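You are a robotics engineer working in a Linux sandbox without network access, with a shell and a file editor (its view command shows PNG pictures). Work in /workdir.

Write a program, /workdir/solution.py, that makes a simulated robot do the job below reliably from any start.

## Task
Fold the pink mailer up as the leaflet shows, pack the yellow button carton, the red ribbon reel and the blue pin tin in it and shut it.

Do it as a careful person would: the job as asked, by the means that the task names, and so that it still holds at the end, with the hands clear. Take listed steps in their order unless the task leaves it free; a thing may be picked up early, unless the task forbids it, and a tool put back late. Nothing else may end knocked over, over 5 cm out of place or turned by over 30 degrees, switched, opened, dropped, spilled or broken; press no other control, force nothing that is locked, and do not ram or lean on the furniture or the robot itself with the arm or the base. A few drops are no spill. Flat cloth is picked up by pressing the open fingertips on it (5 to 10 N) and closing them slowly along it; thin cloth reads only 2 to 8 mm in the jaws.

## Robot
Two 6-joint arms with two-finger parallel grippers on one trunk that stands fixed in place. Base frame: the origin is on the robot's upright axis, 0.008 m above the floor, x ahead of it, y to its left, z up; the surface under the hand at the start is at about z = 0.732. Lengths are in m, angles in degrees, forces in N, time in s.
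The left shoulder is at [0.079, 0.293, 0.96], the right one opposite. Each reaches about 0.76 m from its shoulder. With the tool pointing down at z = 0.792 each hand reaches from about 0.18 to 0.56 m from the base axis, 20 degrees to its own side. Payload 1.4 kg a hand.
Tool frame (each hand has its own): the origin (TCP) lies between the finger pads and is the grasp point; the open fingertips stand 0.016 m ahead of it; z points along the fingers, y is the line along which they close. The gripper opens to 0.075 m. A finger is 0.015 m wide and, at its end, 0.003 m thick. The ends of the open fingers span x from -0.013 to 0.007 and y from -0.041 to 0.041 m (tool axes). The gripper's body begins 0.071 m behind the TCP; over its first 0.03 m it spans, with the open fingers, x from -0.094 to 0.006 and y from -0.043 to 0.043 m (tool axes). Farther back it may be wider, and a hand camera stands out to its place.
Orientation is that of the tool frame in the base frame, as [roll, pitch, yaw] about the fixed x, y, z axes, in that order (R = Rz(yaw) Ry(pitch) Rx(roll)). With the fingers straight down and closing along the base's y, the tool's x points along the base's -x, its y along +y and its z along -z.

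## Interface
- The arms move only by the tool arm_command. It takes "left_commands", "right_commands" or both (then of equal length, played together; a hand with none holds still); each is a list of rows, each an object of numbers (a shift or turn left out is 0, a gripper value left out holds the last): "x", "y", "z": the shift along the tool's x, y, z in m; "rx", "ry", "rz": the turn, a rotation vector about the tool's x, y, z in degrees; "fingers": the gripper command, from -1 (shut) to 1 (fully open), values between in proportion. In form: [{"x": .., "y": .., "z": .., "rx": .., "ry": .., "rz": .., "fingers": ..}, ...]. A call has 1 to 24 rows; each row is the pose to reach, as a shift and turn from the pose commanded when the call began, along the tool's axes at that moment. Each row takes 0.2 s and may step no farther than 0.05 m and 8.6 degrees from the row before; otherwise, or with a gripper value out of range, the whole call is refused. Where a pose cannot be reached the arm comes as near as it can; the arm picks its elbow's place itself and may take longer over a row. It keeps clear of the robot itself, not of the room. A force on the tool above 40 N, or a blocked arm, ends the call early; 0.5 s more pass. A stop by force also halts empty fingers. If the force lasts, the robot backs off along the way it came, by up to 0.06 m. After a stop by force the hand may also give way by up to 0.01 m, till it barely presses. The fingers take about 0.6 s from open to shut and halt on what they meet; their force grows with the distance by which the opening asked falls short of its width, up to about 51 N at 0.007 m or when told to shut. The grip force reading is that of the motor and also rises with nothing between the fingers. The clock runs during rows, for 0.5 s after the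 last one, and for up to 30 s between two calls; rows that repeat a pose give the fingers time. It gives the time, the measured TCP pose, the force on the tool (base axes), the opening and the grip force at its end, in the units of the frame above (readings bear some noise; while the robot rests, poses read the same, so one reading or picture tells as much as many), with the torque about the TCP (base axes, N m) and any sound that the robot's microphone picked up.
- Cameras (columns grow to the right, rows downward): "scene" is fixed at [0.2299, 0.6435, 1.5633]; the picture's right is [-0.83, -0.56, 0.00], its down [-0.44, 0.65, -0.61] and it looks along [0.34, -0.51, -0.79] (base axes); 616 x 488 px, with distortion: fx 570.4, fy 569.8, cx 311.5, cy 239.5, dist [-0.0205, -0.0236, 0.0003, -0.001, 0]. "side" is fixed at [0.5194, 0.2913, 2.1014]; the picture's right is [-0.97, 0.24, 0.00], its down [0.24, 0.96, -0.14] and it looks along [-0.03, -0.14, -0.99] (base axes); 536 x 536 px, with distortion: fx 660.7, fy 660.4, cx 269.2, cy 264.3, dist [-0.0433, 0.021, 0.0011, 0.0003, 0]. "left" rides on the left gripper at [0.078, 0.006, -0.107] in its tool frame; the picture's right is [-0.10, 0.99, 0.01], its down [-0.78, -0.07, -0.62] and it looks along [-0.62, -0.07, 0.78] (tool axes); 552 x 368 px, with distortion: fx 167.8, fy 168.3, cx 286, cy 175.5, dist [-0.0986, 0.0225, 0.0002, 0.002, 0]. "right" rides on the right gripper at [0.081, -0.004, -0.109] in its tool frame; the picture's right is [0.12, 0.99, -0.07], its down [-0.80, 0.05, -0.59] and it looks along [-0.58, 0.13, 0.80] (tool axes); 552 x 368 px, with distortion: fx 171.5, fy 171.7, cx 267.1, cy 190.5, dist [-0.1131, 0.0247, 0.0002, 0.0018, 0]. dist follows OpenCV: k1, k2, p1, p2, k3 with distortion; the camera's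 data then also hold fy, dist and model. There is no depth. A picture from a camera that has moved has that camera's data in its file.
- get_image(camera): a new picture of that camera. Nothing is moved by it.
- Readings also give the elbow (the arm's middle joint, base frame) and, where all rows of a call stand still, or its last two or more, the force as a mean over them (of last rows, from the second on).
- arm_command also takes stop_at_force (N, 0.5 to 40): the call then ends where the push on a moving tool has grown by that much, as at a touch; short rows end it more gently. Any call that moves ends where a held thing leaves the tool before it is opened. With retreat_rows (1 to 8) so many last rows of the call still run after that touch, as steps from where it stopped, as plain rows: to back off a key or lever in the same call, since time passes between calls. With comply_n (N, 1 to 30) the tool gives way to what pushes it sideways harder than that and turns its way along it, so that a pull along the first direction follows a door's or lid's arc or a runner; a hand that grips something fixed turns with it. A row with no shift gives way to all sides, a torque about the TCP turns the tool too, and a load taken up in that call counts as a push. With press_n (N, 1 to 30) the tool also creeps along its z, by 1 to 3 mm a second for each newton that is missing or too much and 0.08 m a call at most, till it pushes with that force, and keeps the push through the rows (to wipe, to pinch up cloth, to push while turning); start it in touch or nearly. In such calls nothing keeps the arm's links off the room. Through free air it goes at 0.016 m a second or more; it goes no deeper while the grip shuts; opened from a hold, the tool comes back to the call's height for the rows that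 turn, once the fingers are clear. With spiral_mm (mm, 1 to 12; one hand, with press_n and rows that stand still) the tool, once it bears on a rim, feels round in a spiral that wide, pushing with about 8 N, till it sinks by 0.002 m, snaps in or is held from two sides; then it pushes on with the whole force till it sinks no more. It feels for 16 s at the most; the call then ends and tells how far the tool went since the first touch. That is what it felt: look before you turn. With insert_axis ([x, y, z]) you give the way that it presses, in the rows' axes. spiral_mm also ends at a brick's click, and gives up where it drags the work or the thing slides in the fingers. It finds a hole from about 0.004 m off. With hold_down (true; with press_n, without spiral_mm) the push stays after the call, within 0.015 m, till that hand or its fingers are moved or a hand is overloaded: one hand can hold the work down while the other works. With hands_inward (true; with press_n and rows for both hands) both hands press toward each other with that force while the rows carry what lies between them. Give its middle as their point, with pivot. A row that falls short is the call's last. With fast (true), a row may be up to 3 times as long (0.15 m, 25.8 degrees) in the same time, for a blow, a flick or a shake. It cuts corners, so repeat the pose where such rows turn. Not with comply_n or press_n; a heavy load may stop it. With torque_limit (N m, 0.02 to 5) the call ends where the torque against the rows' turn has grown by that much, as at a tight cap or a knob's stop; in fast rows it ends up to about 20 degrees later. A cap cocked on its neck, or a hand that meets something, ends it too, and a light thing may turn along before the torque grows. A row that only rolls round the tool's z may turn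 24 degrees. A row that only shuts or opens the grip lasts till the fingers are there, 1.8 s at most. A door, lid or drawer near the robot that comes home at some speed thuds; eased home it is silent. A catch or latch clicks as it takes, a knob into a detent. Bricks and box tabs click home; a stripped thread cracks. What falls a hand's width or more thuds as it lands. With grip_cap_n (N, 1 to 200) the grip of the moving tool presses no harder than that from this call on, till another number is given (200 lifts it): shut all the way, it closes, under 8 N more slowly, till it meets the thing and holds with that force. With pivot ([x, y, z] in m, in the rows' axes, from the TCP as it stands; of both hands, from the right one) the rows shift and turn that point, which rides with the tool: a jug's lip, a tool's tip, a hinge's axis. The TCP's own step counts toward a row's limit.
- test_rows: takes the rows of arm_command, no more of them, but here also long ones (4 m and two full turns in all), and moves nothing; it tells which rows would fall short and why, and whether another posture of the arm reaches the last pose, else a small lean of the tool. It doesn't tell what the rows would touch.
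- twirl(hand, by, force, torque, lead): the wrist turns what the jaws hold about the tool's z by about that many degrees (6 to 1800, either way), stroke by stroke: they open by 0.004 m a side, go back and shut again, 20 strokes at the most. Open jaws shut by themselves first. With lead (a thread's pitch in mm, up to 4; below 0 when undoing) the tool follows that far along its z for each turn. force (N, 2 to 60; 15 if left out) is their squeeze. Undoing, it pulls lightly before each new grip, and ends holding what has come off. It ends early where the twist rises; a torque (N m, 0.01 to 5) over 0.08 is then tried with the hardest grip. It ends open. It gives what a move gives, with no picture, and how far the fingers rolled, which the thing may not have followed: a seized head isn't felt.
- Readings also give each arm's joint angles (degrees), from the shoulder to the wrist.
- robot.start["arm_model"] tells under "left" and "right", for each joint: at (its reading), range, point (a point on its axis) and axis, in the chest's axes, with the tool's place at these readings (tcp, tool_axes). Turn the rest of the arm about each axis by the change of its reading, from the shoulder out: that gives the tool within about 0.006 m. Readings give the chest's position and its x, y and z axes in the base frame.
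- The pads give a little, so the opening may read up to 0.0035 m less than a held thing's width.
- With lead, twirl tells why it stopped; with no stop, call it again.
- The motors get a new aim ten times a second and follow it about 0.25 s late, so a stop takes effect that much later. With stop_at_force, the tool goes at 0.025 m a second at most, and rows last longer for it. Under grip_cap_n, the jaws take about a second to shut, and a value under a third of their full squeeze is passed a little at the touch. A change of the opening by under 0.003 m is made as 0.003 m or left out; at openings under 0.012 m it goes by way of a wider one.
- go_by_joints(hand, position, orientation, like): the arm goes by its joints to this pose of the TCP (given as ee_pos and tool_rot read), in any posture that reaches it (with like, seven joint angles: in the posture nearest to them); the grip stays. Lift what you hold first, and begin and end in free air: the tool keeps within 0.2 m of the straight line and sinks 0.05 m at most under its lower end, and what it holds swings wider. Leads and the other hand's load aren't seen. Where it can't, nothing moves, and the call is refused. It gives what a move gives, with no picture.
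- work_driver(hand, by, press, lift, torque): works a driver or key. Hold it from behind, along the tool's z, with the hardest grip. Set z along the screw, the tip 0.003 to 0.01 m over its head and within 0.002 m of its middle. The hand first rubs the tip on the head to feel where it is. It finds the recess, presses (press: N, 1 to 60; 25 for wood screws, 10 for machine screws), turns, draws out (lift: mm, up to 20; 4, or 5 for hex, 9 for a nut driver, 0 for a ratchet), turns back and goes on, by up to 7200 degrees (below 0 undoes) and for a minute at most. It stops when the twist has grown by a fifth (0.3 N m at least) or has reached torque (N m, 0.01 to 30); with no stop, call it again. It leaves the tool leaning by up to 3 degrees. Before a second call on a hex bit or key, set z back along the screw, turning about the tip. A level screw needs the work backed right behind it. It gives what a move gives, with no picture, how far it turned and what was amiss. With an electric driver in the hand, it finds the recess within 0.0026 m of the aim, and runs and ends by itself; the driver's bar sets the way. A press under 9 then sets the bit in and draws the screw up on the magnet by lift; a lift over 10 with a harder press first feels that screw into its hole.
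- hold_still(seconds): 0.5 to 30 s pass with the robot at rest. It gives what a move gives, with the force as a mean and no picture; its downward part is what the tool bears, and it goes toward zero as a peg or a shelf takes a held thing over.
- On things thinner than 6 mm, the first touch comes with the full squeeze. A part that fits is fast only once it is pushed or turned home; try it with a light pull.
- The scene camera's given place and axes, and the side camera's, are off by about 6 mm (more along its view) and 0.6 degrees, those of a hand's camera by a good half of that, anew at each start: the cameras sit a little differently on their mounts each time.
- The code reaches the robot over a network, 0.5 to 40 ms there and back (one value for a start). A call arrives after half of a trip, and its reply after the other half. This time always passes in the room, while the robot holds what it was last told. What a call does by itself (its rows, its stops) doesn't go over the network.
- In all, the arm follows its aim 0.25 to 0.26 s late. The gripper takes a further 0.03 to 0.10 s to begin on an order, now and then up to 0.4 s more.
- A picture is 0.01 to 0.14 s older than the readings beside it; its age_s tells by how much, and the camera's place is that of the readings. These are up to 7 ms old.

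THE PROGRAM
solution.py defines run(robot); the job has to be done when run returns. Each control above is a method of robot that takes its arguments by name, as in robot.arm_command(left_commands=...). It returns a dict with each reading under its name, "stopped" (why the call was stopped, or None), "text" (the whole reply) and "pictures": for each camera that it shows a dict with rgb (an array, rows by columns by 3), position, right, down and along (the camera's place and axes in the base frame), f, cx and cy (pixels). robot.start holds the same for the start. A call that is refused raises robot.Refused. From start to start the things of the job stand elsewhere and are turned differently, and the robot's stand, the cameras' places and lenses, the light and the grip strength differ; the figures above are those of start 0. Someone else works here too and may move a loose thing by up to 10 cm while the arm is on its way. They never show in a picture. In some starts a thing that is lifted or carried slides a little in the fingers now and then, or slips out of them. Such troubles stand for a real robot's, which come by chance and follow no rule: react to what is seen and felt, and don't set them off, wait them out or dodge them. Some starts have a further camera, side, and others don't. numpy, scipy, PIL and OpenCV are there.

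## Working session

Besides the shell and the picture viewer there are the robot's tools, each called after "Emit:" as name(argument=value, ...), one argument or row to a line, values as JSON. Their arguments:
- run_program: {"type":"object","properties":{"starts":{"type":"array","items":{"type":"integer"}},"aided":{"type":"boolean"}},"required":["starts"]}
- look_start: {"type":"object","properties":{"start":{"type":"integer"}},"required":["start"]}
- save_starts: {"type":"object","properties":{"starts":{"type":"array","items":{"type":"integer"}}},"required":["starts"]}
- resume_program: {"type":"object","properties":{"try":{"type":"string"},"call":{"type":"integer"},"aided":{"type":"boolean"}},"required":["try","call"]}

Start 0 reads:
clock: 0.0
left_ee_pos: [0.3546, 0.1724, 0.944]
left_tool_rot: [-179.0, 0.2, 179.3]
left_wrist_force: [-0.4, -0.1, -0.4]
left_torque: [-0.01, -0.03, 0.03]
left_grip_width: 0.075
left_gripper_force: 0.1
left_joint angles: [20.3, 19.6, 0.0, 89.7, 70.1, 89.1, 19.6]
left_elbow: [0.162, 0.262, 1.2089]
right_ee_pos: [0.3149, -0.1075, 0.9725]
right_tool_rot: [179.3, 0.2, -179.1]
right_wrist_force: [0.2, -0.1, 0.5]
right_torque: [0.01, -0.01, 0.0]
right_grip_width: 0.075
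right_gripper_force: 0.0
right_joint angles: [32.7, 18.0, 0.0, 85.3, 76.1, 89.6, 31.8]
right_elbow: [0.1451, -0.245, 1.2109]
chest position: [0.0001, 0.0001, 0.9601]
chest axes: [[1.0, -0.0003, 0.0], [0.0003, 1.0, 0.0], [0.0, 0.0, 1.0]]
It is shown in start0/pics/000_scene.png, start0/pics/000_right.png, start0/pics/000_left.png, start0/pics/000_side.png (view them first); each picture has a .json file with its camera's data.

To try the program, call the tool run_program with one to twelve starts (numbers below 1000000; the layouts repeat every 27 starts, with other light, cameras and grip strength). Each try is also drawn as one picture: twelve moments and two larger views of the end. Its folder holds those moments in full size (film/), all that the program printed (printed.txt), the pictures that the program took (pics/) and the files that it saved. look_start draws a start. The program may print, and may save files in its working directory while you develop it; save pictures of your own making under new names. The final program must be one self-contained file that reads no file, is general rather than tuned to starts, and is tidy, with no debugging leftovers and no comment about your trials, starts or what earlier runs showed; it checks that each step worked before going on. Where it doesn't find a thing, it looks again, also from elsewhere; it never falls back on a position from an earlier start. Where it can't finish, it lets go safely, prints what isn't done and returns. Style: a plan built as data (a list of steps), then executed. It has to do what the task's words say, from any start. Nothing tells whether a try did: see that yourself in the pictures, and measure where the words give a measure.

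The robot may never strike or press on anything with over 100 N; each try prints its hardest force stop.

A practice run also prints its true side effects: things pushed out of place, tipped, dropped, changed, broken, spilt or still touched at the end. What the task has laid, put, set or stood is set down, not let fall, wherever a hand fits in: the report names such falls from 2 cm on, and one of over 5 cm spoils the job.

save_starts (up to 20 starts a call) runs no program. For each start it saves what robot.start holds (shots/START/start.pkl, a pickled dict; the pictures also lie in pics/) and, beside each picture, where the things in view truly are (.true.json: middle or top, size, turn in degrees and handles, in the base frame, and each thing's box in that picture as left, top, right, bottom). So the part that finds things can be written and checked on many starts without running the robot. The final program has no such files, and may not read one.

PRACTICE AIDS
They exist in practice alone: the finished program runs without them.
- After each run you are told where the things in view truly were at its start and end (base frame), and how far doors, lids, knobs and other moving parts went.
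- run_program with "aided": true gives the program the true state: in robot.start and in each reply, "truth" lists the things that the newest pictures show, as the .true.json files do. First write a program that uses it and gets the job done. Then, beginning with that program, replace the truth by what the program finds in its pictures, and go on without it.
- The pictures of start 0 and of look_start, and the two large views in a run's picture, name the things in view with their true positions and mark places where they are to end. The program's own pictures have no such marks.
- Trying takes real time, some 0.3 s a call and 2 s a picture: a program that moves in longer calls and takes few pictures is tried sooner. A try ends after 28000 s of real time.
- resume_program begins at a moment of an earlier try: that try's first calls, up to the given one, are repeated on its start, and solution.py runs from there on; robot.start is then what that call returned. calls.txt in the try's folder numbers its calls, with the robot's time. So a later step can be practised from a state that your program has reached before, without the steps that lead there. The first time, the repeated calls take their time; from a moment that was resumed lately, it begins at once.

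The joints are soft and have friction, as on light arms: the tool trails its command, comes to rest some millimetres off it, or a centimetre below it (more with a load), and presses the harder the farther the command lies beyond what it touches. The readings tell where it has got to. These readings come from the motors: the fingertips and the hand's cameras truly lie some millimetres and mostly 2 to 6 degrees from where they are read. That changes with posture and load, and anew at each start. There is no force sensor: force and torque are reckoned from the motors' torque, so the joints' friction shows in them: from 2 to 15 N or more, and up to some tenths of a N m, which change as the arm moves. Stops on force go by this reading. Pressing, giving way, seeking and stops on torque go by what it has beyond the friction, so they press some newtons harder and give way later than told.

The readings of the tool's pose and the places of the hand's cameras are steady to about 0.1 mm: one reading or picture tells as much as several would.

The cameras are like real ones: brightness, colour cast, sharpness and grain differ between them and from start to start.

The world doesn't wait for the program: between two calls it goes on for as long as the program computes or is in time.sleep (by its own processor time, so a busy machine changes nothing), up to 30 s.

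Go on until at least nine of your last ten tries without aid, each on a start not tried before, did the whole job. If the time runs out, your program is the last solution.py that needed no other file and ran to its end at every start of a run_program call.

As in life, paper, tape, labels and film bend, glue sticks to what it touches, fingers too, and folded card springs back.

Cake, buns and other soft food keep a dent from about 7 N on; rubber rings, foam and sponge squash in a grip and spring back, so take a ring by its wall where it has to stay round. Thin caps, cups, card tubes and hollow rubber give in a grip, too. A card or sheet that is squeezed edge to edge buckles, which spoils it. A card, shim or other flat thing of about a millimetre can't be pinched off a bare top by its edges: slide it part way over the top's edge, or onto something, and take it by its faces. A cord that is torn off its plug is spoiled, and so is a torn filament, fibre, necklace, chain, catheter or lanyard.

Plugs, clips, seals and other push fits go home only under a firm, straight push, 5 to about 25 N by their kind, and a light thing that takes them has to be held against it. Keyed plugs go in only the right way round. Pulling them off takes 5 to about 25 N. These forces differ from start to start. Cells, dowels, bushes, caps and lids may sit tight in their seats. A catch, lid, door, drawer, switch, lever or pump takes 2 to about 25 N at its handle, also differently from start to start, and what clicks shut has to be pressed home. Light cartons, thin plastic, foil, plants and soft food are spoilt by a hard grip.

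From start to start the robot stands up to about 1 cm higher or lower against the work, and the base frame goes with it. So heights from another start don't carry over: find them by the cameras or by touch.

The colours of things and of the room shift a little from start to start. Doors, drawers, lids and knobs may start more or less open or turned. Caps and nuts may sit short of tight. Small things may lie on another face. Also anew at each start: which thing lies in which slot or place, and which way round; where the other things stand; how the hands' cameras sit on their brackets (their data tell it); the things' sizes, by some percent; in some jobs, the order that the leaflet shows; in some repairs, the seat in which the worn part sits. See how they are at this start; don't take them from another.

```bash
cd /workdir; ls -laR . | head -50; cat start0/pics/*.json; nproc; free -g; python3 -c "import cv2, scipy, numpy; print(cv2.__version__, scipy.__version__, numpy.__version__)"; pip list 2>/dev/null
```

```text
.:
total 16
drwxr-xr-x  4 agent agent 4096 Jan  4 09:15 .
drwxr-xr-x 22 root  root  4096 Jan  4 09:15 ..
drwxr-xr-x  2 agent agent 4096 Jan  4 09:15 pics
drwxr-xr-x  3 agent agent 4096 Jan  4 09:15 start0

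./pics:
total 8
drwxr-xr-x 2 agent agent 4096 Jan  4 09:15 .
drwxr-xr-x 4 agent agent 4096 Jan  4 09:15 ..

./start0:
total 12
drwxr-xr-x 3 agent agent 4096 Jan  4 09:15 .
drwxr-xr-x 4 agent agent 4096 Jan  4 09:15 ..
drwxr-xr-x 2 agent agent 4096 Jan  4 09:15 pics

./start0/pics:
total 1556
drwxr-xr-x 2 agent agent   4096 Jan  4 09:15 .
drwxr-xr-x 3 agent agent   4096 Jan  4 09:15 ..
-rw-r--r-- 1 agent agent    273 Jan  1  1970 000_left.json
-rw-r--r-- 1 agent agent 340095 Jan  1  1970 000_left.png
-rw-r--r-- 1 agent agent    277 Jan  1  1970 000_right.json
-rw-r--r-- 1 agent agent 329017 Jan  1  1970 000_right.png
-rw-r--r-- 1 agent agent    277 Jan  1  1970 000_scene.json
-rw-r--r-- 1 agent agent 488340 Jan  1  1970 000_scene.png
-rw-r--r-- 1 agent agent    273 Jan  1  1970 000_side.json
-rw-r--r-- 1 agent agent 398874 Jan  1  1970 000_side.png
{"position": [0.276, 0.1819, 1.0495], "right": [0.114, 0.993, -0.0327], "down": [0.7752, -0.0683, 0.628], "along": [0.6214, -0.0969, -0.7776], "f": 167.8, "cx": 286.0, "cy": 175.5, "fy": 168.3, "dist": [-0.0986, 0.0225, 0.0002, 0.002, 0], "model": "radial", "age_s": 0.048}{"position": [0.2341, -0.1151, 1.0812], "right": [-0.1337, 0.9879, 0.0787], "down": [0.7993, 0.0605, 0.5978], "along": [0.5858, 0.1429, -0.7977], "f": 171.5, "cx": 267.1, "cy": 190.5, "fy": 171.7, "dist": [-0.1131, 0.0247, 0.0002, 0.0018, 0], "model": "radial", "age_s": 0.035}{"position": [0.2299, 0.6435, 1.5633], "right": [-0.8271, -0.562, 0.0], "down": [-0.4443, 0.6539, -0.6124], "along": [0.3442, -0.5065, -0.7905], "f": 570.4, "cx": 311.5, "cy": 239.5, "fy": 569.8, "dist": [-0.0205, -0.0236, 0.0003, -0.001, 0], "model": "radial", "age_s": 0.043}{"position": [0.5194, 0.2913, 2.1014], "right": [-0.9701, 0.2428, 0.0], "down": [0.2403, 0.96, -0.1434], "along":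 [-0.0348, -0.1391, -0.9897], "f": 660.7, "cx": 269.2, "cy": 264.3, "fy": 660.4, "dist": [-0.0433, 0.021, 0.0011, 0.0003, 0], "model": "radial", "age_s": 0.015}2
               total        used        free      shared  buff/cache   available
Mem:               3           0           3           0           0           3
Swap:              0           0           0
4.12.0 1.16.1 2.3.5
```

View /workdir/start0/pics/000_scene.png

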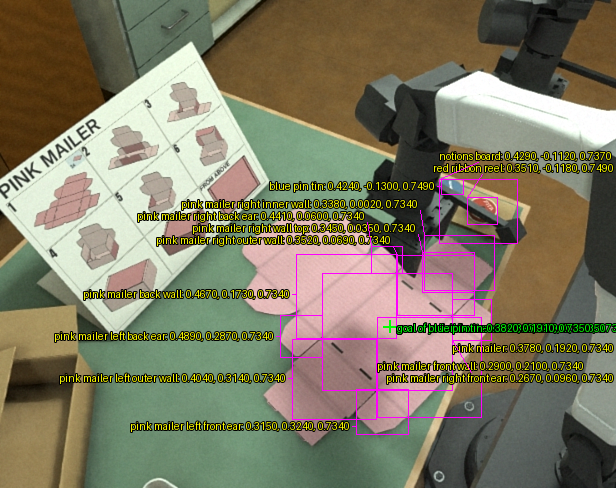

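View /workdir/start0/pics/000_side.png

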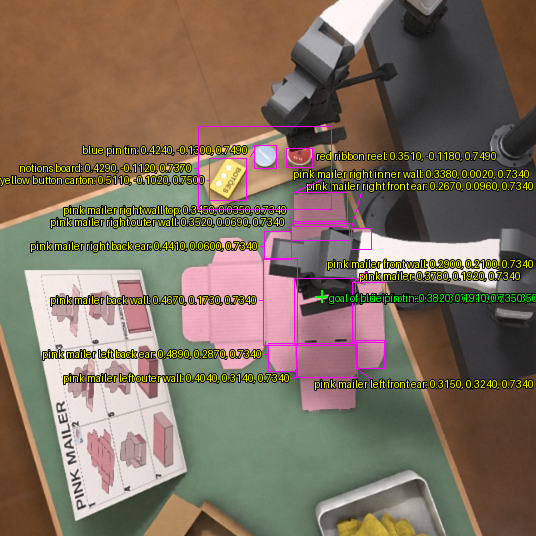

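View /workdir/start0/pics/000_left.png

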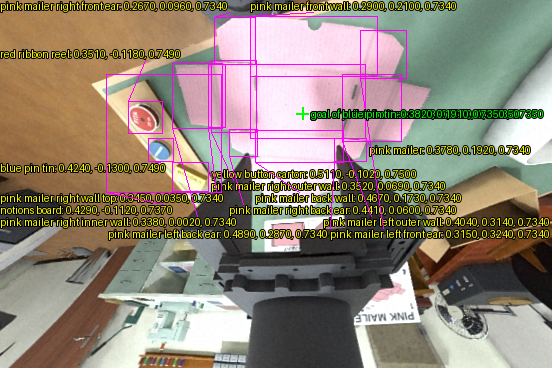

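View /workdir/start0/pics/000_right.png

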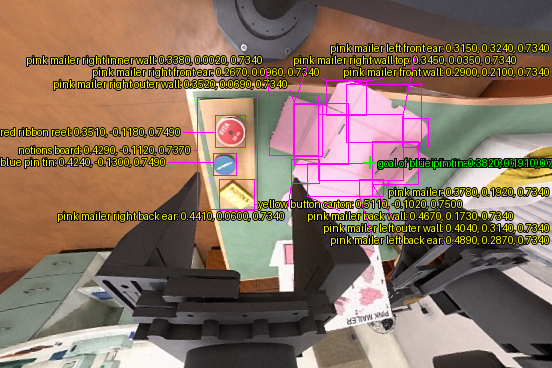

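Emit:
save_starts(
  starts=[0,1,2,3,4,5,6,7,8,9,10,11,12,13],
)

```text
shots/0: start.pkl, pics/000_scene.true.json, pics/000_right.true.json, pics/000_left.true.json, pics/000_side.true.json
shots/1: start.pkl, pics/000_scene.true.json, pics/000_right.true.json, pics/000_left.true.json, pics/000_side.true.json
shots/2: start.pkl, pics/000_scene.true.json, pics/000_right.true.json, pics/000_left.true.json, pics/000_side.true.json
shots/3: start.pkl, pics/000_scene.true.json, pics/000_right.true.json, pics/000_left.true.json, pics/000_side.true.json
shots/4: start.pkl, pics/000_scene.true.json, pics/000_right.true.json, pics/000_left.true.json, pics/000_side.true.json
shots/5: start.pkl, pics/000_scene.true.json, pics/000_right.true.json, pics/000_left.true.json, pics/000_side.true.json
shots/6: start.pkl, pics/000_scene.true.json, pics/000_right.true.json, pics/000_left.true.json, pics/000_side.true.json
shots/7: start.pkl, pics/000_scene.true.json, pics/000_right.true.json, pics/000_left.true.json, pics/000_side.true.json
shots/8: start.pkl, pics/000_scene.true.json, pics/000_right.true.json, pics/000_left.true.json, pics/000_side.true.json
shots/9: start.pkl, pics/000_scene.true.json, pics/000_right.true.json, pics/000_left.true.json, pics/000_side.true.json
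shots/10: start.pkl, pics/000_scene.true.json, pics/000_right.true.json, pics/000_left.true.json, pics/000_side.true.json
shots/11: start.pkl, pics/000_scene.true.json, pics/000_right.true.json, pics/000_left.true.json, pics/000_side.true.json
shots/12: start.pkl, pics/000_scene.true.json, pics/000_right.true.json, pics/000_left.true.json, pics/000_side.true.json
shots/13: start.pkl, pics/000_scene.true.json, pics/000_right.true.json, pics/000_left.true.json, pics/000_side.true.json
```

```bash
cd /workdir; ls shots/0 shots/0/pics; cat shots/0/pics/000_side.true.json; echo; python3 -c "
import pickle
d=pickle.load(open('shots/0/start.pkl','rb'))
for k,v in d.items():
    if k=='pictures':
        for c,p in v.items(): print(c,{a:(b if a!='rgb' else b.shape) for a,b in p.items()})
    else: print(k,':',v)
"
```

```text
shots/0:
pics
start.pkl

shots/0/pics:
000_left.json
000_left.png
000_left.true.json
000_right.json
000_right.png
000_right.true.json
000_scene.json
000_scene.png
000_scene.true.json
000_side.json
000_side.png
000_side.true.json
{"time_s": 0.0, "things": [{"name": "pink mailer", "centre": [0.378, 0.192, 0.734], "size": [0.186, 0.118, 0.003], "yaw": -102.0, "tilt": 0, "foot_top_z": [0.732, 0.735], "box": [294, 278, 355, 345]}, {"name": "yellow button carton", "centre": [0.511, -0.102, 0.75], "size": [0.076, 0.048, 0.016], "yaw": 46.0, "tilt": 0, "foot_top_z": [0.741, 0.758], "box": [209, 158, 246, 200]}, {"name": "pink mailer inside", "top": [0.382, 0.191, 0.735], "size": [0.142, 0.091], "yaw": -102.0}, {"name": "red ribbon reel", "centre": [0.351, -0.118, 0.749], "size": [0.054, 0.054, 0.016], "yaw": 149.0, "tilt": 0, "foot_top_z": [0.741, 0.757], "box": [286, 148, 312, 167]}, {"name": "blue pin tin", "centre": [0.424, -0.13, 0.749], "size": [0.047, 0.047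, 0.016], "yaw": 121.0, "tilt": 0, "foot_top_z": [0.741, 0.757], "box": [254, 145, 276, 168]}, {"name": "pink mailer front wall", "centre": [0.29, 0.21, 0.734], "moves": "turns", "axis": [0.2, 0.98, 0.0], "pivot": [0.32, 0.204, 0.734], "now": 0.0, "shut_open": [90.0, 0.0], "box": [352, 282, 385, 342]}, {"name": "pink mailer right outer wall", "centre": [0.352, 0.069, 0.734], "moves": "turns", "axis": [-0.98, 0.2, 0.0], "pivot": [0.359, 0.1, 0.734], "now": -0.0, "shut_open": [90.0, 0.0], "box": [291, 223, 349, 240]}, {"name": "pink mailer back wall", "centre": [0.467, 0.173, 0.734], "moves": "turns", "axis": [-0.2, -0.98, 0.0], "pivot": [0.436, 0.18, 0.734], "now": -0.0, "shut_open": [90.0, 0.0], "box": [263, 258, 297, 345]}, {"name": "pink mailer right front ear", "centre": [0.267, 0.096, 0.734], "handles": [[0.266, 0.075, 0.734]], "moves": "turns", "axis": [-0.98, 0.2, 0.0], "pivot": [0.27, 0.122, 0.734], "now": -0.0, "shut_open": [90.0, 0.0], "box": [351, 228, 371, 249]}, {"name": "pink mailer right wall top", "centre": [0.345, 0.035, 0.734], "moves": "turns", "axis": [-0.98, 0.2, 0.0], "pivot": [0.346, 0.039, 0.734], "now": 0.0, "shut_open": [90.0, 0.0], "box": [293, 221, 347, 226]}, {"name": "pink mailer right back ear", "centre": [0.441, 0.06, 0.734], "handles": [[0.433, 0.04, 0.734]], "moves": "turns", "axis": [-0.98, 0.2, 0.0], "pivot": [0.449, 0.085, 0.734], "now": 0.0, "shut_open": [90.0, 0.0], "box": [264, 231, 291, 259]}, {"name": "pink mailer left outer wall", "centre": [0.404, 0.314, 0.734], "moves": "turns", "axis": [0.98, -0.2, 0.0], "pivot": [0.397, 0.283, 0.734], "now": -0.0, "shut_open": [90.0, 0.0], "box": [296, 343, 357, 377]}, {"name": "pink mailer right inner wall", "centre": [0.338, 0.002, 0.734], "handles": [[0.333, -0.021, 0.734]], "moves": "turns",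 "axis": [-0.98, 0.2, 0.0], "pivot": [0.345, 0.032, 0.734], "now": 0.0, "shut_open": [90.0, 0.0], "box": [293, 192, 347, 223]}, {"name": "pink mailer left front ear", "centre": [0.315, 0.324, 0.734], "handles": [[0.323, 0.343, 0.734]], "moves": "turns", "axis": [0.98, -0.2, 0.0], "pivot": [0.307, 0.298, 0.734], "now": -0.0, "shut_open": [90.0, 0.0], "box": [356, 340, 384, 368]}, {"name": "notions board", "centre": [0.429, -0.112, 0.737], "size": [0.095, 0.269, 0.009], "yaw": -83.0, "tilt": 0, "foot_top_z": [0.732, 0.741], "box": [198, 126, 331, 209]}, {"name": "pink mailer left back ear", "centre": [0.489, 0.287, 0.734], "handles": [[0.489, 0.308, 0.734]], "moves": "turns", "axis": [0.98, -0.2, 0.0], "pivot": [0.486, 0.261, 0.734], "now": 0.0, "shut_open": [90.0, 0.0], "box": [268, 343, 296, 371]}]}
stopped : None
text : clock: 0.0
left_ee_pos: [0.3546, 0.1724, 0.944]
left_tool_rot: [-179.0, 0.2, 179.3]
left_wrist_force: [-0.4, -0.1, -0.4]
left_torque: [-0.01, -0.03, 0.03]
left_grip_width: 0.075
left_gripper_force: 0.1
left_joint angles: [20.3, 19.6, 0.0, 89.7, 70.1, 89.1, 19.6]
left_elbow: [0.162, 0.262, 1.2089]
right_ee_pos: [0.3149, -0.1075, 0.9725]
right_tool_rot: [179.3, 0.2, -179.1]
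right_wrist_force: [0.2, -0.1, 0.5]
right_torque: [0.01, -0.01, 0.0]
right_grip_width: 0.075
right_gripper_force: 0.0
right_joint angles: [32.7, 18.0, 0.0, 85.3, 76.1, 89.6, 31.8]
right_elbow: [0.1451, -0.245, 1.2109]
chest position: [0.0001, 0.0001, 0.9601]
chest axes: [[1.0, -0.0003, 0.0], [0.0003, 1.0, 0.0], [0.0, 0.0, 1.0]]
clock : 0.0
left_ee_pos : [0.3546, 0.1724, 0.944]
left_tool_rot : [-179.0, 0.2, 179.3]
left_wrist_force : [-0.4, -0.1, -0.4]
left_torque : [-0.01, -0.03, 0.03]
left_grip_width : 0.075
left_gripper_force : 0.1
left_joint angles : [20.3, 19.6, 0.0, 89.7, 70.1, 89.1, 19.6]
left_elbow : [0.162, 0.262, 1.2089]
right_ee_pos : [0.3149, -0.1075, 0.9725]
right_tool_rot : [179.3, 0.2, -179.1]
right_wrist_force : [0.2, -0.1, 0.5]
right_torque : [0.01, -0.01, 0.0]
right_grip_width : 0.075
right_gripper_force : 0.0
right_joint angles : [32.7, 18.0, 0.0, 85.3, 76.1, 89.6, 31.8]
right_elbow : [0.1451, -0.245, 1.2109]
chest position : [0.0001, 0.0001, 0.9601]
chest axes : [[1.0, -0.0003, 0.0], [0.0003, 1.0, 0.0], [0.0, 0.0, 1.0]]
scene {'position': array([0.2299, 0.6435, 1.5633]), 'right': array([-0.8271, -0.562 ,  0.    ]), 'down': array([-0.4443,  0.6539, -0.6124]), 'along': array([ 0.3442, -0.5065, -0.7905]), 'f': 570.4, 'cx': 311.5, 'cy': 239.5, 'fy': 569.8, 'dist': array([-0.0205, -0.0236,  0.0003, -0.001 ,  0.    ]), 'model': 'radial', 'age_s': 0.043, 'rgb': (488, 616, 3)}
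right {'position': array([ 0.2341, -0.1151,  1.0812]), 'right': array([-0.1337,  0.9879,  0.0787]), 'down': array([0.7993, 0.0605, 0.5978]), 'along': array([ 0.5858,  0.1429, -0.7977]), 'f': 171.5, 'cx': 267.1, 'cy': 190.5, 'fy': 171.7, 'dist': array([-0.1131,  0.0247,  0.0002,  0.0018,  0.    ]), 'model': 'radial', 'age_s': 0.035, 'rgb': (368, 552, 3)}
left {'position': array([0.276 , 0.1819, 1.0495]), 'right': array([ 0.114 ,  0.993 , -0.0327]), 'down': array([ 0.7752, -0.0683,  0.628 ]), 'along': array([ 0.6214, -0.0969, -0.7776]), 'f': 167.8, 'cx': 286.0, 'cy': 175.5, 'fy': 168.3, 'dist': array([-0.0986,  0.0225,  0.0002,  0.002 ,  0.    ]), 'model': 'radial', 'age_s': 0.048, 'rgb': (368, 552, 3)}
side {'position': array([0.5194, 0.2913, 2.1014]), 'right': array([-0.9701,  0.2428,  0.    ]), 'down': array([ 0.2403,  0.96  , -0.1434]), 'along': array([-0.0348, -0.1391, -0.9897]), 'f': 660.7, 'cx': 269.2, 'cy': 264.3, 'fy': 660.4, 'dist': array([-0.0433,  0.021 ,  0.0011,  0.0003,  0.    ]), 'model': 'radial', 'age_s': 0.015, 'rgb': (536, 536, 3)}
arm_model : {'left': {'at': [20.3, 19.61, 0.0, 89.72, 70.12, 89.1, 19.58], 'range': [[-148.0, 173.0], [-88.0, 118.0], [0.0, 0.0], [2.0, 175.0], [-88.0, 88.0], [2.0, 178.0], [-118.0, 118.0]], 'point': [[0.06, 0.3, -0.0409], [0.0787, 0.293, 0.0], [0.0787, 0.293, 0.0], [0.1618, 0.2623, 0.2487], [0.3973, 0.1752, 0.2242], [0.435, 0.1613, 0.1506], [0.3981, 0.1743, 0.1149]], 'axis': [[0.0, 0.0, -1.0], [0.347, 0.9379, 0.0], [0.0, 0.0, 0.0], [0.347, 0.9379, 0.0], [0.347, 0.9379, 0.0], [0.9378, -0.347, 0.0097], [-0.0036, 0.0182, 0.9998]], 'slides': [False, False, False, False, False, False, False], 'tcp': [0.3546, 0.1725, -0.0162], 'tool_axes': [[-0.9999, 0.0127, -0.0039], [0.0128, 0.9998, -0.0181], [0.0036, -0.0182, -0.9998]]}, 'right':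 {'at': [32.7, 17.99, 0.0, 85.35, 76.12, 89.57, 31.77], 'range': [[-148.0, 173.0], [-88.0, 118.0], [0.0, 0.0], [2.0, 175.0], [-88.0, 88.0], [2.0, 178.0], [-118.0, 118.0]], 'point': [[0.06, -0.3, -0.0409], [0.0768, -0.2892, 0.0], [0.0768, -0.2892, 0.0], [0.1454, -0.2451, 0.2511], [0.3577, -0.1089, 0.253], [0.3915, -0.0872, 0.1794], [0.3584, -0.1081, 0.1437]], 'axis': [[0.0, 0.0, 1.0], [-0.5403, 0.8415, 0.0], [0.0, 0.0, 0.0], [-0.5403, 0.8415, 0.0], [-0.5403, 0.8415, 0.0], [-0.8415, -0.5402, -0.0095], [0.004, 0.0115, -0.9999]], 'slides': [False, False, False, False, False, False, False], 'tcp': [0.315, -0.1073, 0.0125], 'tool_axes': [[-0.9999, -0.0162, -0.0041], [-0.0163, 0.9998, 0.0114], [0.004, 0.0115, -0.9999]]}}
```

View /workdir/shots/0/pics/000_scene.png

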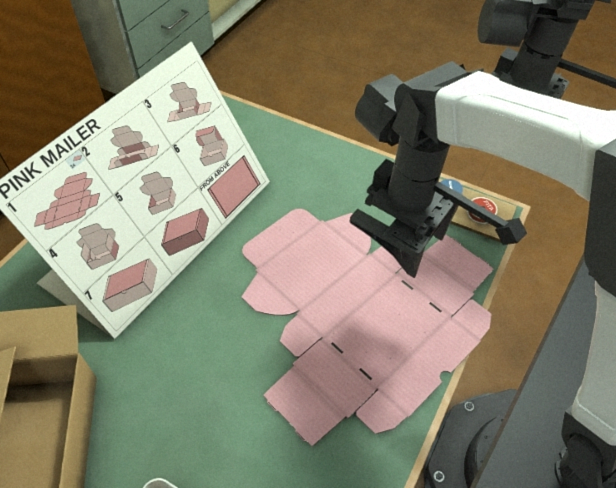

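```bash
cd /workdir; mkdir -p tmp; cat > tmp/mont.py <<'E'
import sys,cv2,numpy as np
def mont(files,cols,w,out,labels=None):
    ims=[]
    for i,f in enumerate(files):
        im=cv2.imread(f) if isinstance(f,str) else f
        if im is None: im=np.zeros((10,10,3),np.uint8)
        s=w/im.shape[1]; im=cv2.resize(im,None,fx=s,fy=s,interpolation=cv2.INTER_AREA if s<1 else cv2.INTER_CUBIC)
        lab=labels[i] if labels else (f[-28:] if isinstance(f,str) else str(i))
        cv2.putText(im,lab,(3,14),0,0.45,(0,255,255),1)
        ims.append(im)
    h=max(i.shape[0] for i in ims)
    rows=(len(ims)+cols-1)//cols
    M=np.zeros((rows*h,cols*w,3),np.uint8)
    for i,im in enumerate(ims):
        M[(i//cols)*h:(i//cols)*h+im.shape[0],(i%cols)*w:(i%cols)*w+min(w,im.shape[1])]=im[:,:w]
    cv2.imwrite(out,M)
if __name__=='__main__':
    mont(sys.argv[4:],int(sys.argv[2]),int(sys.argv[3]),sys.argv[1])
E
python3 tmp/mont.py tmp/a.png 4 480 shots/{1,2,3,4,5,6,7,8,9,10,11,12}/pics/000_scene.png
python3 -c "
import cv2,numpy as np
im=cv2.imread('shots/0/pics/000_scene.png')
H=cv2.getPerspectiveTransform(np.float32([[-18,190],[191,42],[270,182],[115,338]]),np.float32([[0,0],[1200,0],[1200,900],[0,900]]))
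cv2.imwrite('tmp/b.png',cv2.warpPerspective(im,H,(1200,900),flags=cv2.INTER_CUBIC))
"
python3 - <<'E'
import json,glob
for s in range(14):
    T={}
    for f in glob.glob(f'/workdir/shots/{s}/pics/*.true.json'):
        for t in json.load(open(f))['things']: T[t['name']]=t
    print(s,len(T))
    for n in ['pink mailer','pink mailer inside','yellow button carton','red ribbon reel','blue pin tin','notions board']:
        t=T.get(n,{}); print('   ',n,t.get('centre',t.get('top')),t.get('size'),t.get('yaw'),t.get('foot_top_z'))
    if s<2: print(list(T))
E
```

```text
0 16
    pink mailer [0.378, 0.192, 0.734] [0.186, 0.118, 0.003] -102.0 [0.732, 0.735]
    pink mailer inside [0.382, 0.191, 0.735] [0.142, 0.091] -102.0 None
    yellow button carton [0.511, -0.102, 0.75] [0.076, 0.048, 0.016] 46.0 [0.741, 0.758]
    red ribbon reel [0.351, -0.118, 0.749] [0.054, 0.054, 0.016] 149.0 [0.741, 0.757]
    blue pin tin [0.424, -0.13, 0.749] [0.047, 0.047, 0.016] 121.0 [0.741, 0.757]
    notions board [0.429, -0.112, 0.737] [0.095, 0.269, 0.009] -83.0 [0.732, 0.741]
['pink mailer', 'yellow button carton', 'pink mailer inside', 'red ribbon reel', 'blue pin tin', 'pink mailer front wall', 'pink mailer right outer wall', 'pink mailer back wall', 'pink mailer right front ear', 'pink mailer right wall top', 'pink mailer right back ear', 'pink mailer left outer wall', 'pink mailer right inner wall', 'pink mailer left front ear', 'notions board', 'pink mailer left back ear']
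1 16
    pink mailer [0.348, 0.169, 0.737] [0.186, 0.118, 0.003] -66.0 [0.735, 0.738]
    pink mailer inside [0.352, 0.171, 0.738] [0.142, 0.091] -66.0 None
    yellow button carton [0.399, -0.129, 0.752] [0.067, 0.042, 0.017] -8.0 [0.744, 0.761]
    red ribbon reel [0.487, -0.105, 0.753] [0.048, 0.048, 0.018] 165.0 [0.744, 0.762]
    blue pin tin [0.55, -0.132, 0.751] [0.051, 0.051, 0.015] -20.0 [0.744, 0.759]
    notions board [0.483, -0.12, 0.74] [0.088, 0.254, 0.009] 96.0 [0.735, 0.744]
['pink mailer', 'yellow button carton', 'pink mailer inside', 'red ribbon reel', 'blue pin tin', 'pink mailer back wall', 'pink mailer front wall', 'pink mailer left outer wall', 'pink mailer right outer wall', 'pink mailer left back ear', 'pink mailer right front ear', 'pink mailer left front ear', 'pink mailer right back ear', 'pink mailer left wall top', 'pink mailer right inner wall', 'notions board']
2 16
    pink mailer [0.405, 0.257, 0.737] [0.186, 0.118, 0.003] -59.0 [0.735, 0.738]
    pink mailer inside [0.409, 0.259, 0.738] [0.142, 0.091] -59.0 None
    yellow button carton [0.556, -0.042, 0.752] [0.072, 0.045, 0.016] 140.0 [0.744, 0.76]
    red ribbon reel [0.399, -0.123, 0.753] [0.052, 0.052, 0.018] -167.0 [0.744, 0.762]
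    blue pin tin [0.475, -0.063, 0.752] [0.045, 0.045, 0.017] -76.0 [0.744, 0.761]
    notions board None None None None
3 16
    pink mailer [0.313, 0.127, 0.736] [0.186, 0.118, 0.003] -67.0 [0.734, 0.737]
    pink mailer inside [0.316, 0.129, 0.737] [0.142, 0.091] -67.0 None
    yellow button carton [0.428, -0.195, 0.751] [0.066, 0.042, 0.017] 120.0 [0.743, 0.76]
    red ribbon reel [0.293, -0.126, 0.751] [0.051, 0.051, 0.017] -140.0 [0.743, 0.76]
    blue pin tin [0.347, -0.159, 0.751] [0.05, 0.05, 0.016] 20.0 [0.743, 0.759]
    notions board [0.359, -0.154, 0.739] [0.086, 0.25, 0.008] -115.0 [0.734, 0.743]
4 16
    pink mailer [0.41, 0.11, 0.742] [0.186, 0.118, 0.003] -96.0 [0.741, 0.744]
    pink mailer inside [0.414, 0.11, 0.744] [0.142, 0.091] -96.0 None
    yellow button carton [0.528, -0.243, 0.758] [0.065, 0.041, 0.016] 69.0 [0.75, 0.766]
    red ribbon reel [0.454, -0.218, 0.759] [0.049, 0.049, 0.018] 146.0 [0.75, 0.769]
    blue pin tin [0.363, -0.253, 0.759] [0.05, 0.05, 0.017] -154.0 [0.75, 0.767]
    notions board [0.472, -0.235, 0.745] [0.095, 0.27, 0.01] -87.0 [0.741, 0.75]
5 16
    pink mailer [0.387, 0.133, 0.736] [0.186, 0.118, 0.003] -100.0 [0.734, 0.737]
    pink mailer inside [0.391, 0.132, 0.737] [0.142, 0.091] -100.0 None
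    yellow button carton [0.31, -0.183, 0.751] [0.071, 0.045, 0.016] -65.0 [0.743, 0.759]
    red ribbon reel [0.465, -0.143, 0.752] [0.055, 0.055, 0.018] 70.0 [0.743, 0.761]
    blue pin tin [0.367, -0.157, 0.75] [0.048, 0.048, 0.015] 99.0 [0.743, 0.758]
    notions board [0.382, -0.157, 0.739] [0.083, 0.25, 0.008] 110.0 [0.734, 0.743]
6 16
    pink mailer [0.451, 0.136, 0.732] [0.186, 0.118, 0.003] -73.0 [0.731, 0.734]
    pink mailer inside [0.455, 0.137, 0.734] [0.142, 0.091] -73.0 None
    yellow button carton [0.698, -0.179, 0.748] [0.074, 0.046, 0.017] 75.0 [0.739, 0.756]
    red ribbon reel [0.535, -0.164, 0.748] [0.05, 0.05, 0.018] 7.0 [0.739, 0.757]
    blue pin tin [0.607, -0.198, 0.747] [0.047, 0.047, 0.016] -150.0 [0.739, 0.755]
    notions board None None None None
7 16
    pink mailer [0.348, 0.094, 0.741] [0.186, 0.118, 0.003] -79.0 [0.739, 0.742]
    pink mailer inside [0.352, 0.095, 0.742] [0.142, 0.091] -79.0 None
    yellow button carton [0.457, -0.227, 0.757] [0.075, 0.047, 0.016] 136.0 [0.749, 0.765]
    red ribbon reel [0.307, -0.225, 0.758] [0.05, 0.05, 0.018] 7.0 [0.749, 0.767]
    blue pin tin [0.376, -0.238, 0.756] [0.046, 0.046, 0.015] 52.0 [0.749, 0.764]
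    notions board [0.373, -0.232, 0.744] [0.095, 0.251, 0.009] -87.0 [0.739, 0.749]
8 16
    pink mailer [0.358, 0.214, 0.735] [0.186, 0.118, 0.003] -111.0 [0.733, 0.736]
    pink mailer inside [0.362, 0.212, 0.736] [0.142, 0.091] -111.0 None
    yellow button carton [0.476, -0.058, 0.749] [0.068, 0.043, 0.015] 56.0 [0.742, 0.757]
    red ribbon reel [0.314, -0.066, 0.75] [0.053, 0.053, 0.018] 148.0 [0.742, 0.759]
    blue pin tin [0.384, -0.085, 0.749] [0.048, 0.048, 0.016] 109.0 [0.742, 0.757]
    notions board [0.389, -0.067, 0.737] [0.085, 0.28, 0.008] -87.0 [0.733, 0.742]
9 16
    pink mailer [0.43, 0.134, 0.738] [0.186, 0.118, 0.003] -87.0 [0.737, 0.74]
    pink mailer inside [0.434, 0.135, 0.74] [0.142, 0.091] -87.0 None
    yellow button carton [0.417, -0.137, 0.754] [0.075, 0.047, 0.016] 156.0 [0.746, 0.762]
    red ribbon reel [0.561, -0.151, 0.754] [0.052, 0.052, 0.016] 147.0 [0.746, 0.761]
    blue pin tin [0.483, -0.173, 0.754] [0.047, 0.047, 0.016] 76.0 [0.746, 0.761]
    notions board None None None None
10 16
    pink mailer [0.402, 0.138, 0.749] [0.186, 0.118, 0.003] -104.0 [0.747, 0.75]
    pink mailer inside [0.406, 0.137, 0.75] [0.142, 0.091] -104.0 None
    yellow button carton [0.51, -0.096, 0.764] [0.068, 0.043, 0.015] 128.0 [0.756, 0.771]
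    red ribbon reel [0.338, -0.173, 0.764] [0.056, 0.056, 0.016] 88.0 [0.756, 0.772]
    blue pin tin [0.409, -0.143, 0.764] [0.051, 0.051, 0.016] 123.0 [0.756, 0.772]
    notions board [0.421, -0.147, 0.752] [0.084, 0.275, 0.009] -62.0 [0.747, 0.756]
11 16
    pink mailer [0.331, 0.151, 0.733] [0.186, 0.118, 0.003] -91.0 [0.732, 0.735]
    pink mailer inside [0.335, 0.151, 0.735] [0.142, 0.091] -91.0 None
    yellow button carton [0.486, -0.178, 0.748] [0.069, 0.043, 0.015] -176.0 [0.74, 0.755]
    red ribbon reel [0.299, -0.206, 0.749] [0.054, 0.054, 0.018] 64.0 [0.74, 0.758]
    blue pin tin [0.389, -0.201, 0.748] [0.05, 0.05, 0.016] -76.0 [0.74, 0.756]
    notions board None None None None
12 16
    pink mailer [0.373, 0.041, 0.742] [0.186, 0.118, 0.003] -74.0 [0.74, 0.743]
    pink mailer inside [0.377, 0.042, 0.743] [0.142, 0.091] -74.0 None
    yellow button carton [0.544, -0.279, 0.758] [0.072, 0.045, 0.017] -152.0 [0.75, 0.767]
    red ribbon reel [0.389, -0.329, 0.758] [0.055, 0.055, 0.016] 16.0 [0.75, 0.766]
    blue pin tin [0.469, -0.297, 0.758] [0.045, 0.045, 0.017] -104.0 [0.75, 0.766]
    notions board None None None None
13 16
    pink mailer [0.364, 0.246, 0.732] [0.186, 0.118, 0.003] -93.0 [0.731, 0.734]
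    pink mailer inside [0.368, 0.246, 0.734] [0.142, 0.091] -93.0 None
    yellow button carton [0.498, -0.085, 0.749] [0.072, 0.045, 0.017] 118.0 [0.74, 0.757]
    red ribbon reel [0.328, -0.121, 0.748] [0.054, 0.054, 0.016] -120.0 [0.74, 0.756]
    blue pin tin [0.395, -0.131, 0.749] [0.05, 0.05, 0.017] 71.0 [0.74, 0.757]
    notions board [0.409, -0.105, 0.736] [0.083, 0.252, 0.01] -78.0 [0.731, 0.74]
```

View /workdir/tmp/a.png

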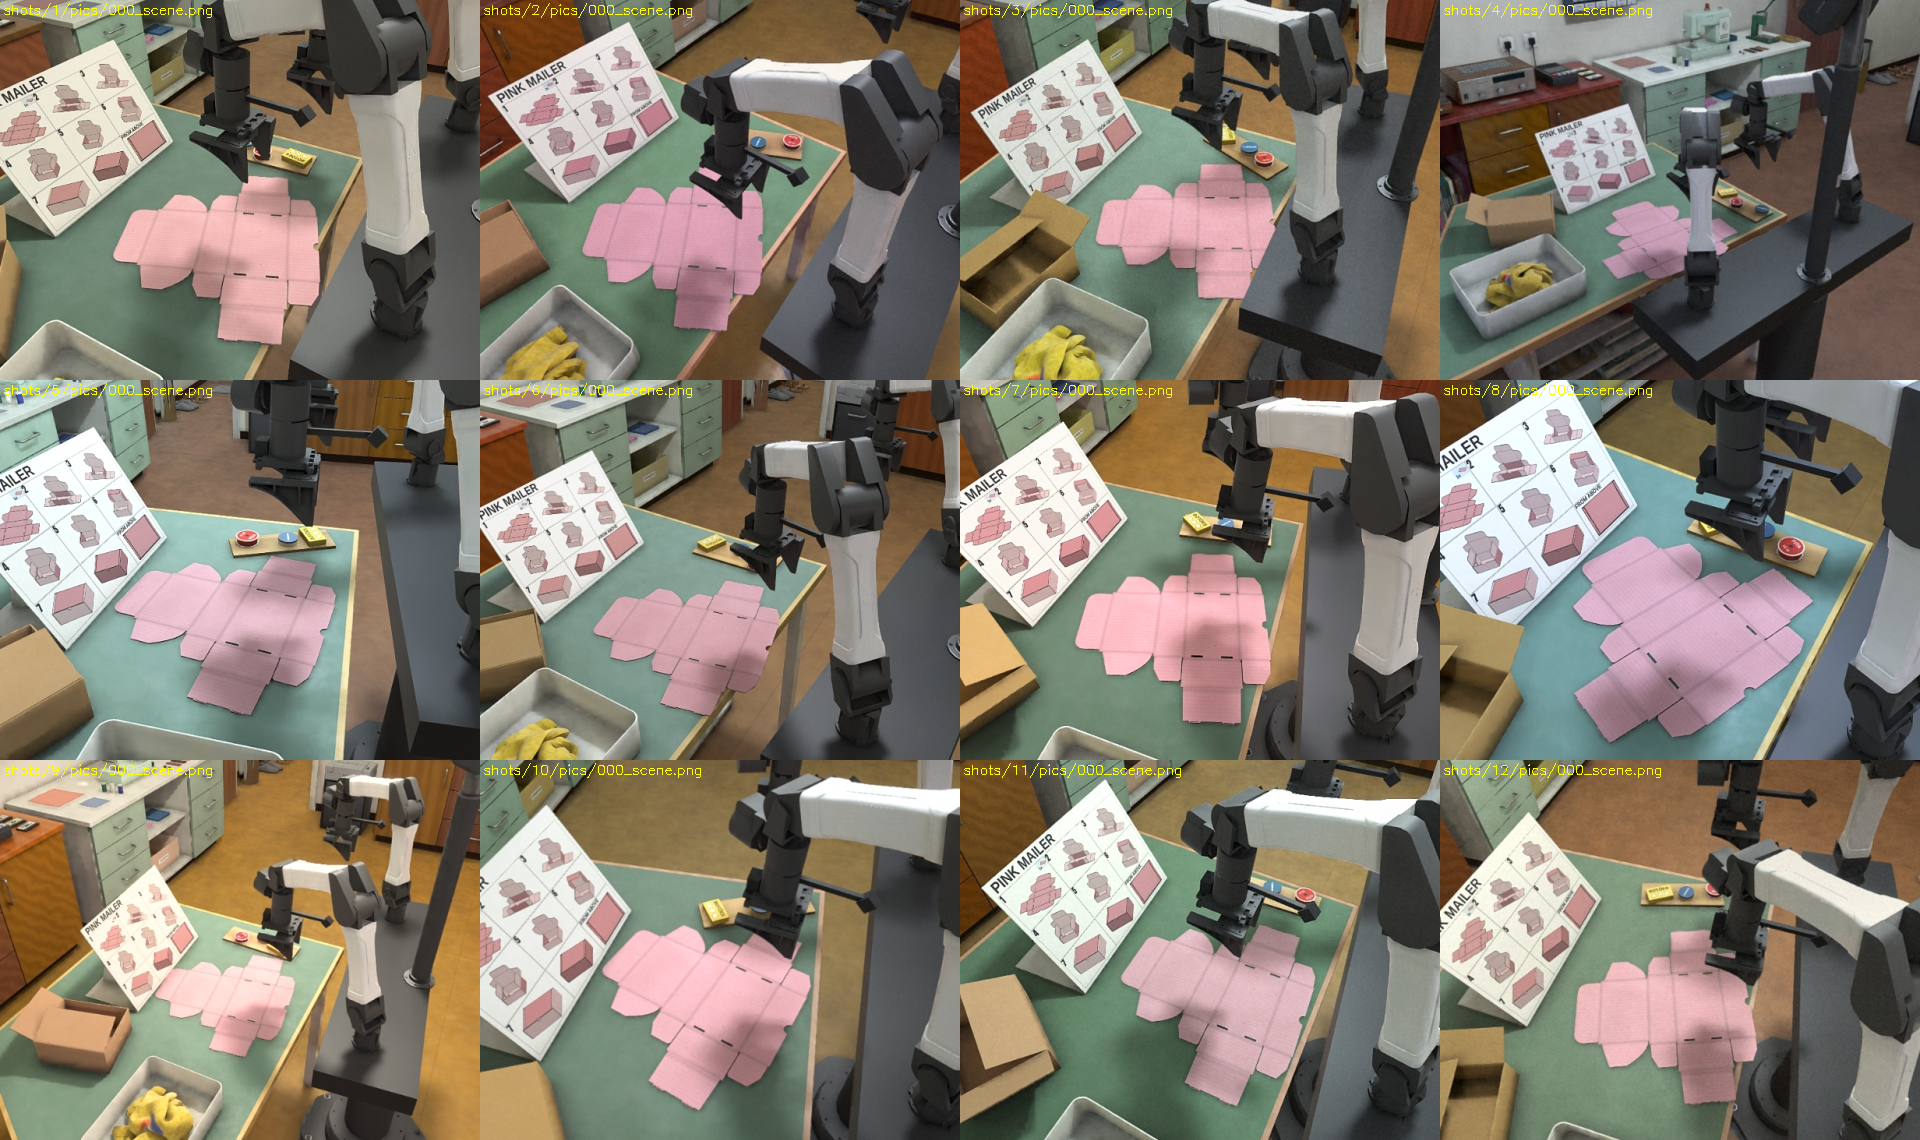

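View /workdir/tmp/b.png

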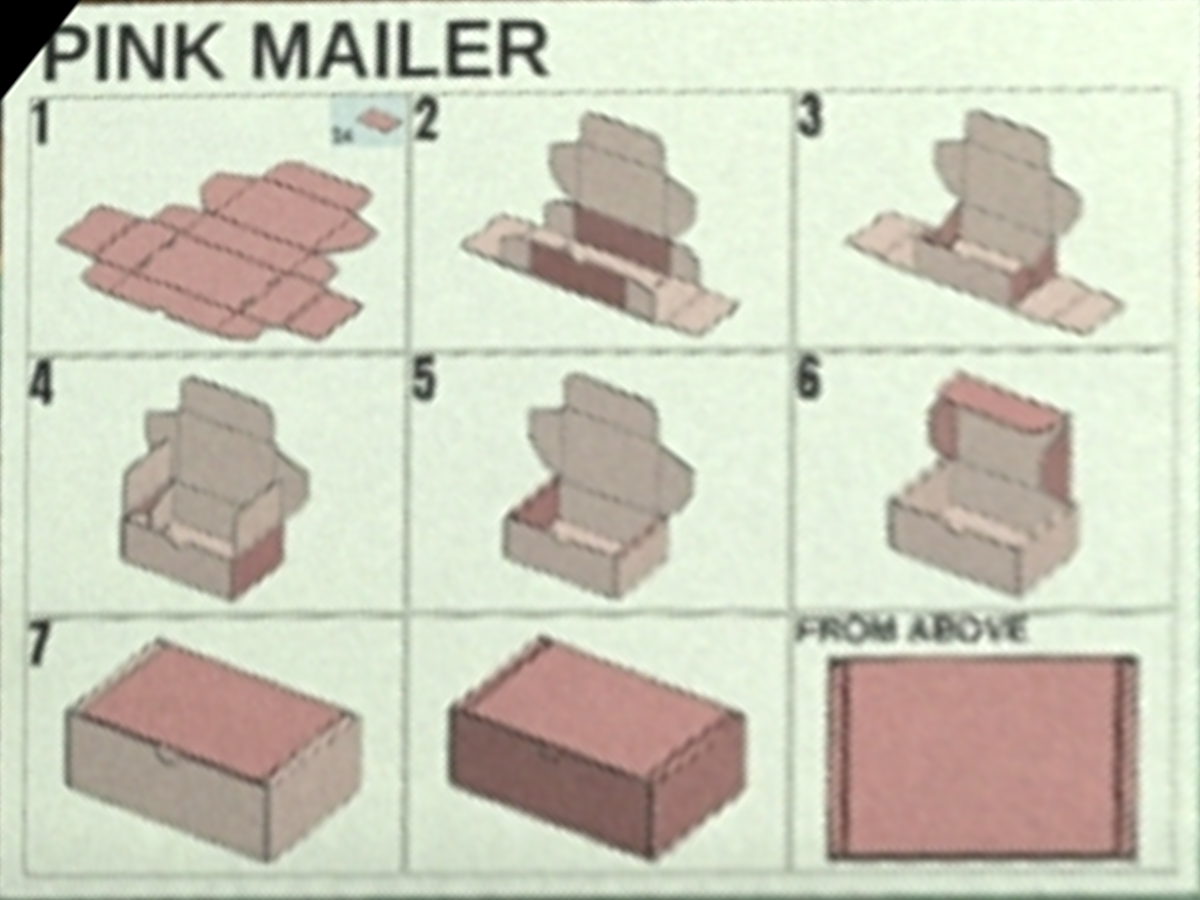

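Emit:
save_starts(
  starts=[14,15,16,17,18,19,20,21,22,23,24,25,26],
)

```text
shots/14: start.pkl, pics/000_scene.true.json, pics/000_right.true.json, pics/000_left.true.json, pics/000_side.true.json
shots/15: start.pkl, pics/000_scene.true.json, pics/000_right.true.json, pics/000_left.true.json, pics/000_side.true.json
shots/16: start.pkl, pics/000_scene.true.json, pics/000_right.true.json, pics/000_left.true.json, pics/000_side.true.json
shots/17: start.pkl, pics/000_scene.true.json, pics/000_right.true.json, pics/000_left.true.json, pics/000_side.true.json
shots/18: start.pkl, pics/000_scene.true.json, pics/000_right.true.json, pics/000_left.true.json, pics/000_side.true.json
shots/19: start.pkl, pics/000_scene.true.json, pics/000_right.true.json, pics/000_left.true.json, pics/000_side.true.json
shots/20: start.pkl, pics/000_scene.true.json, pics/000_right.true.json, pics/000_left.true.json, pics/000_side.true.json
shots/21: start.pkl, pics/000_scene.true.json, pics/000_right.true.json, pics/000_left.true.json, pics/000_side.true.json
shots/22: start.pkl, pics/000_scene.true.json, pics/000_right.true.json, pics/000_left.true.json, pics/000_side.true.json
shots/23: start.pkl, pics/000_scene.true.json, pics/000_right.true.json, pics/000_left.true.json, pics/000_side.true.json
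shots/24: start.pkl, pics/000_scene.true.json, pics/000_right.true.json, pics/000_left.true.json, pics/000_side.true.json
shots/25: start.pkl, pics/000_scene.true.json, pics/000_right.true.json, pics/000_left.true.json, pics/000_side.true.json
shots/26: start.pkl, pics/000_scene.true.json, pics/000_right.true.json, pics/000_left.true.json, pics/000_side.true.json
```

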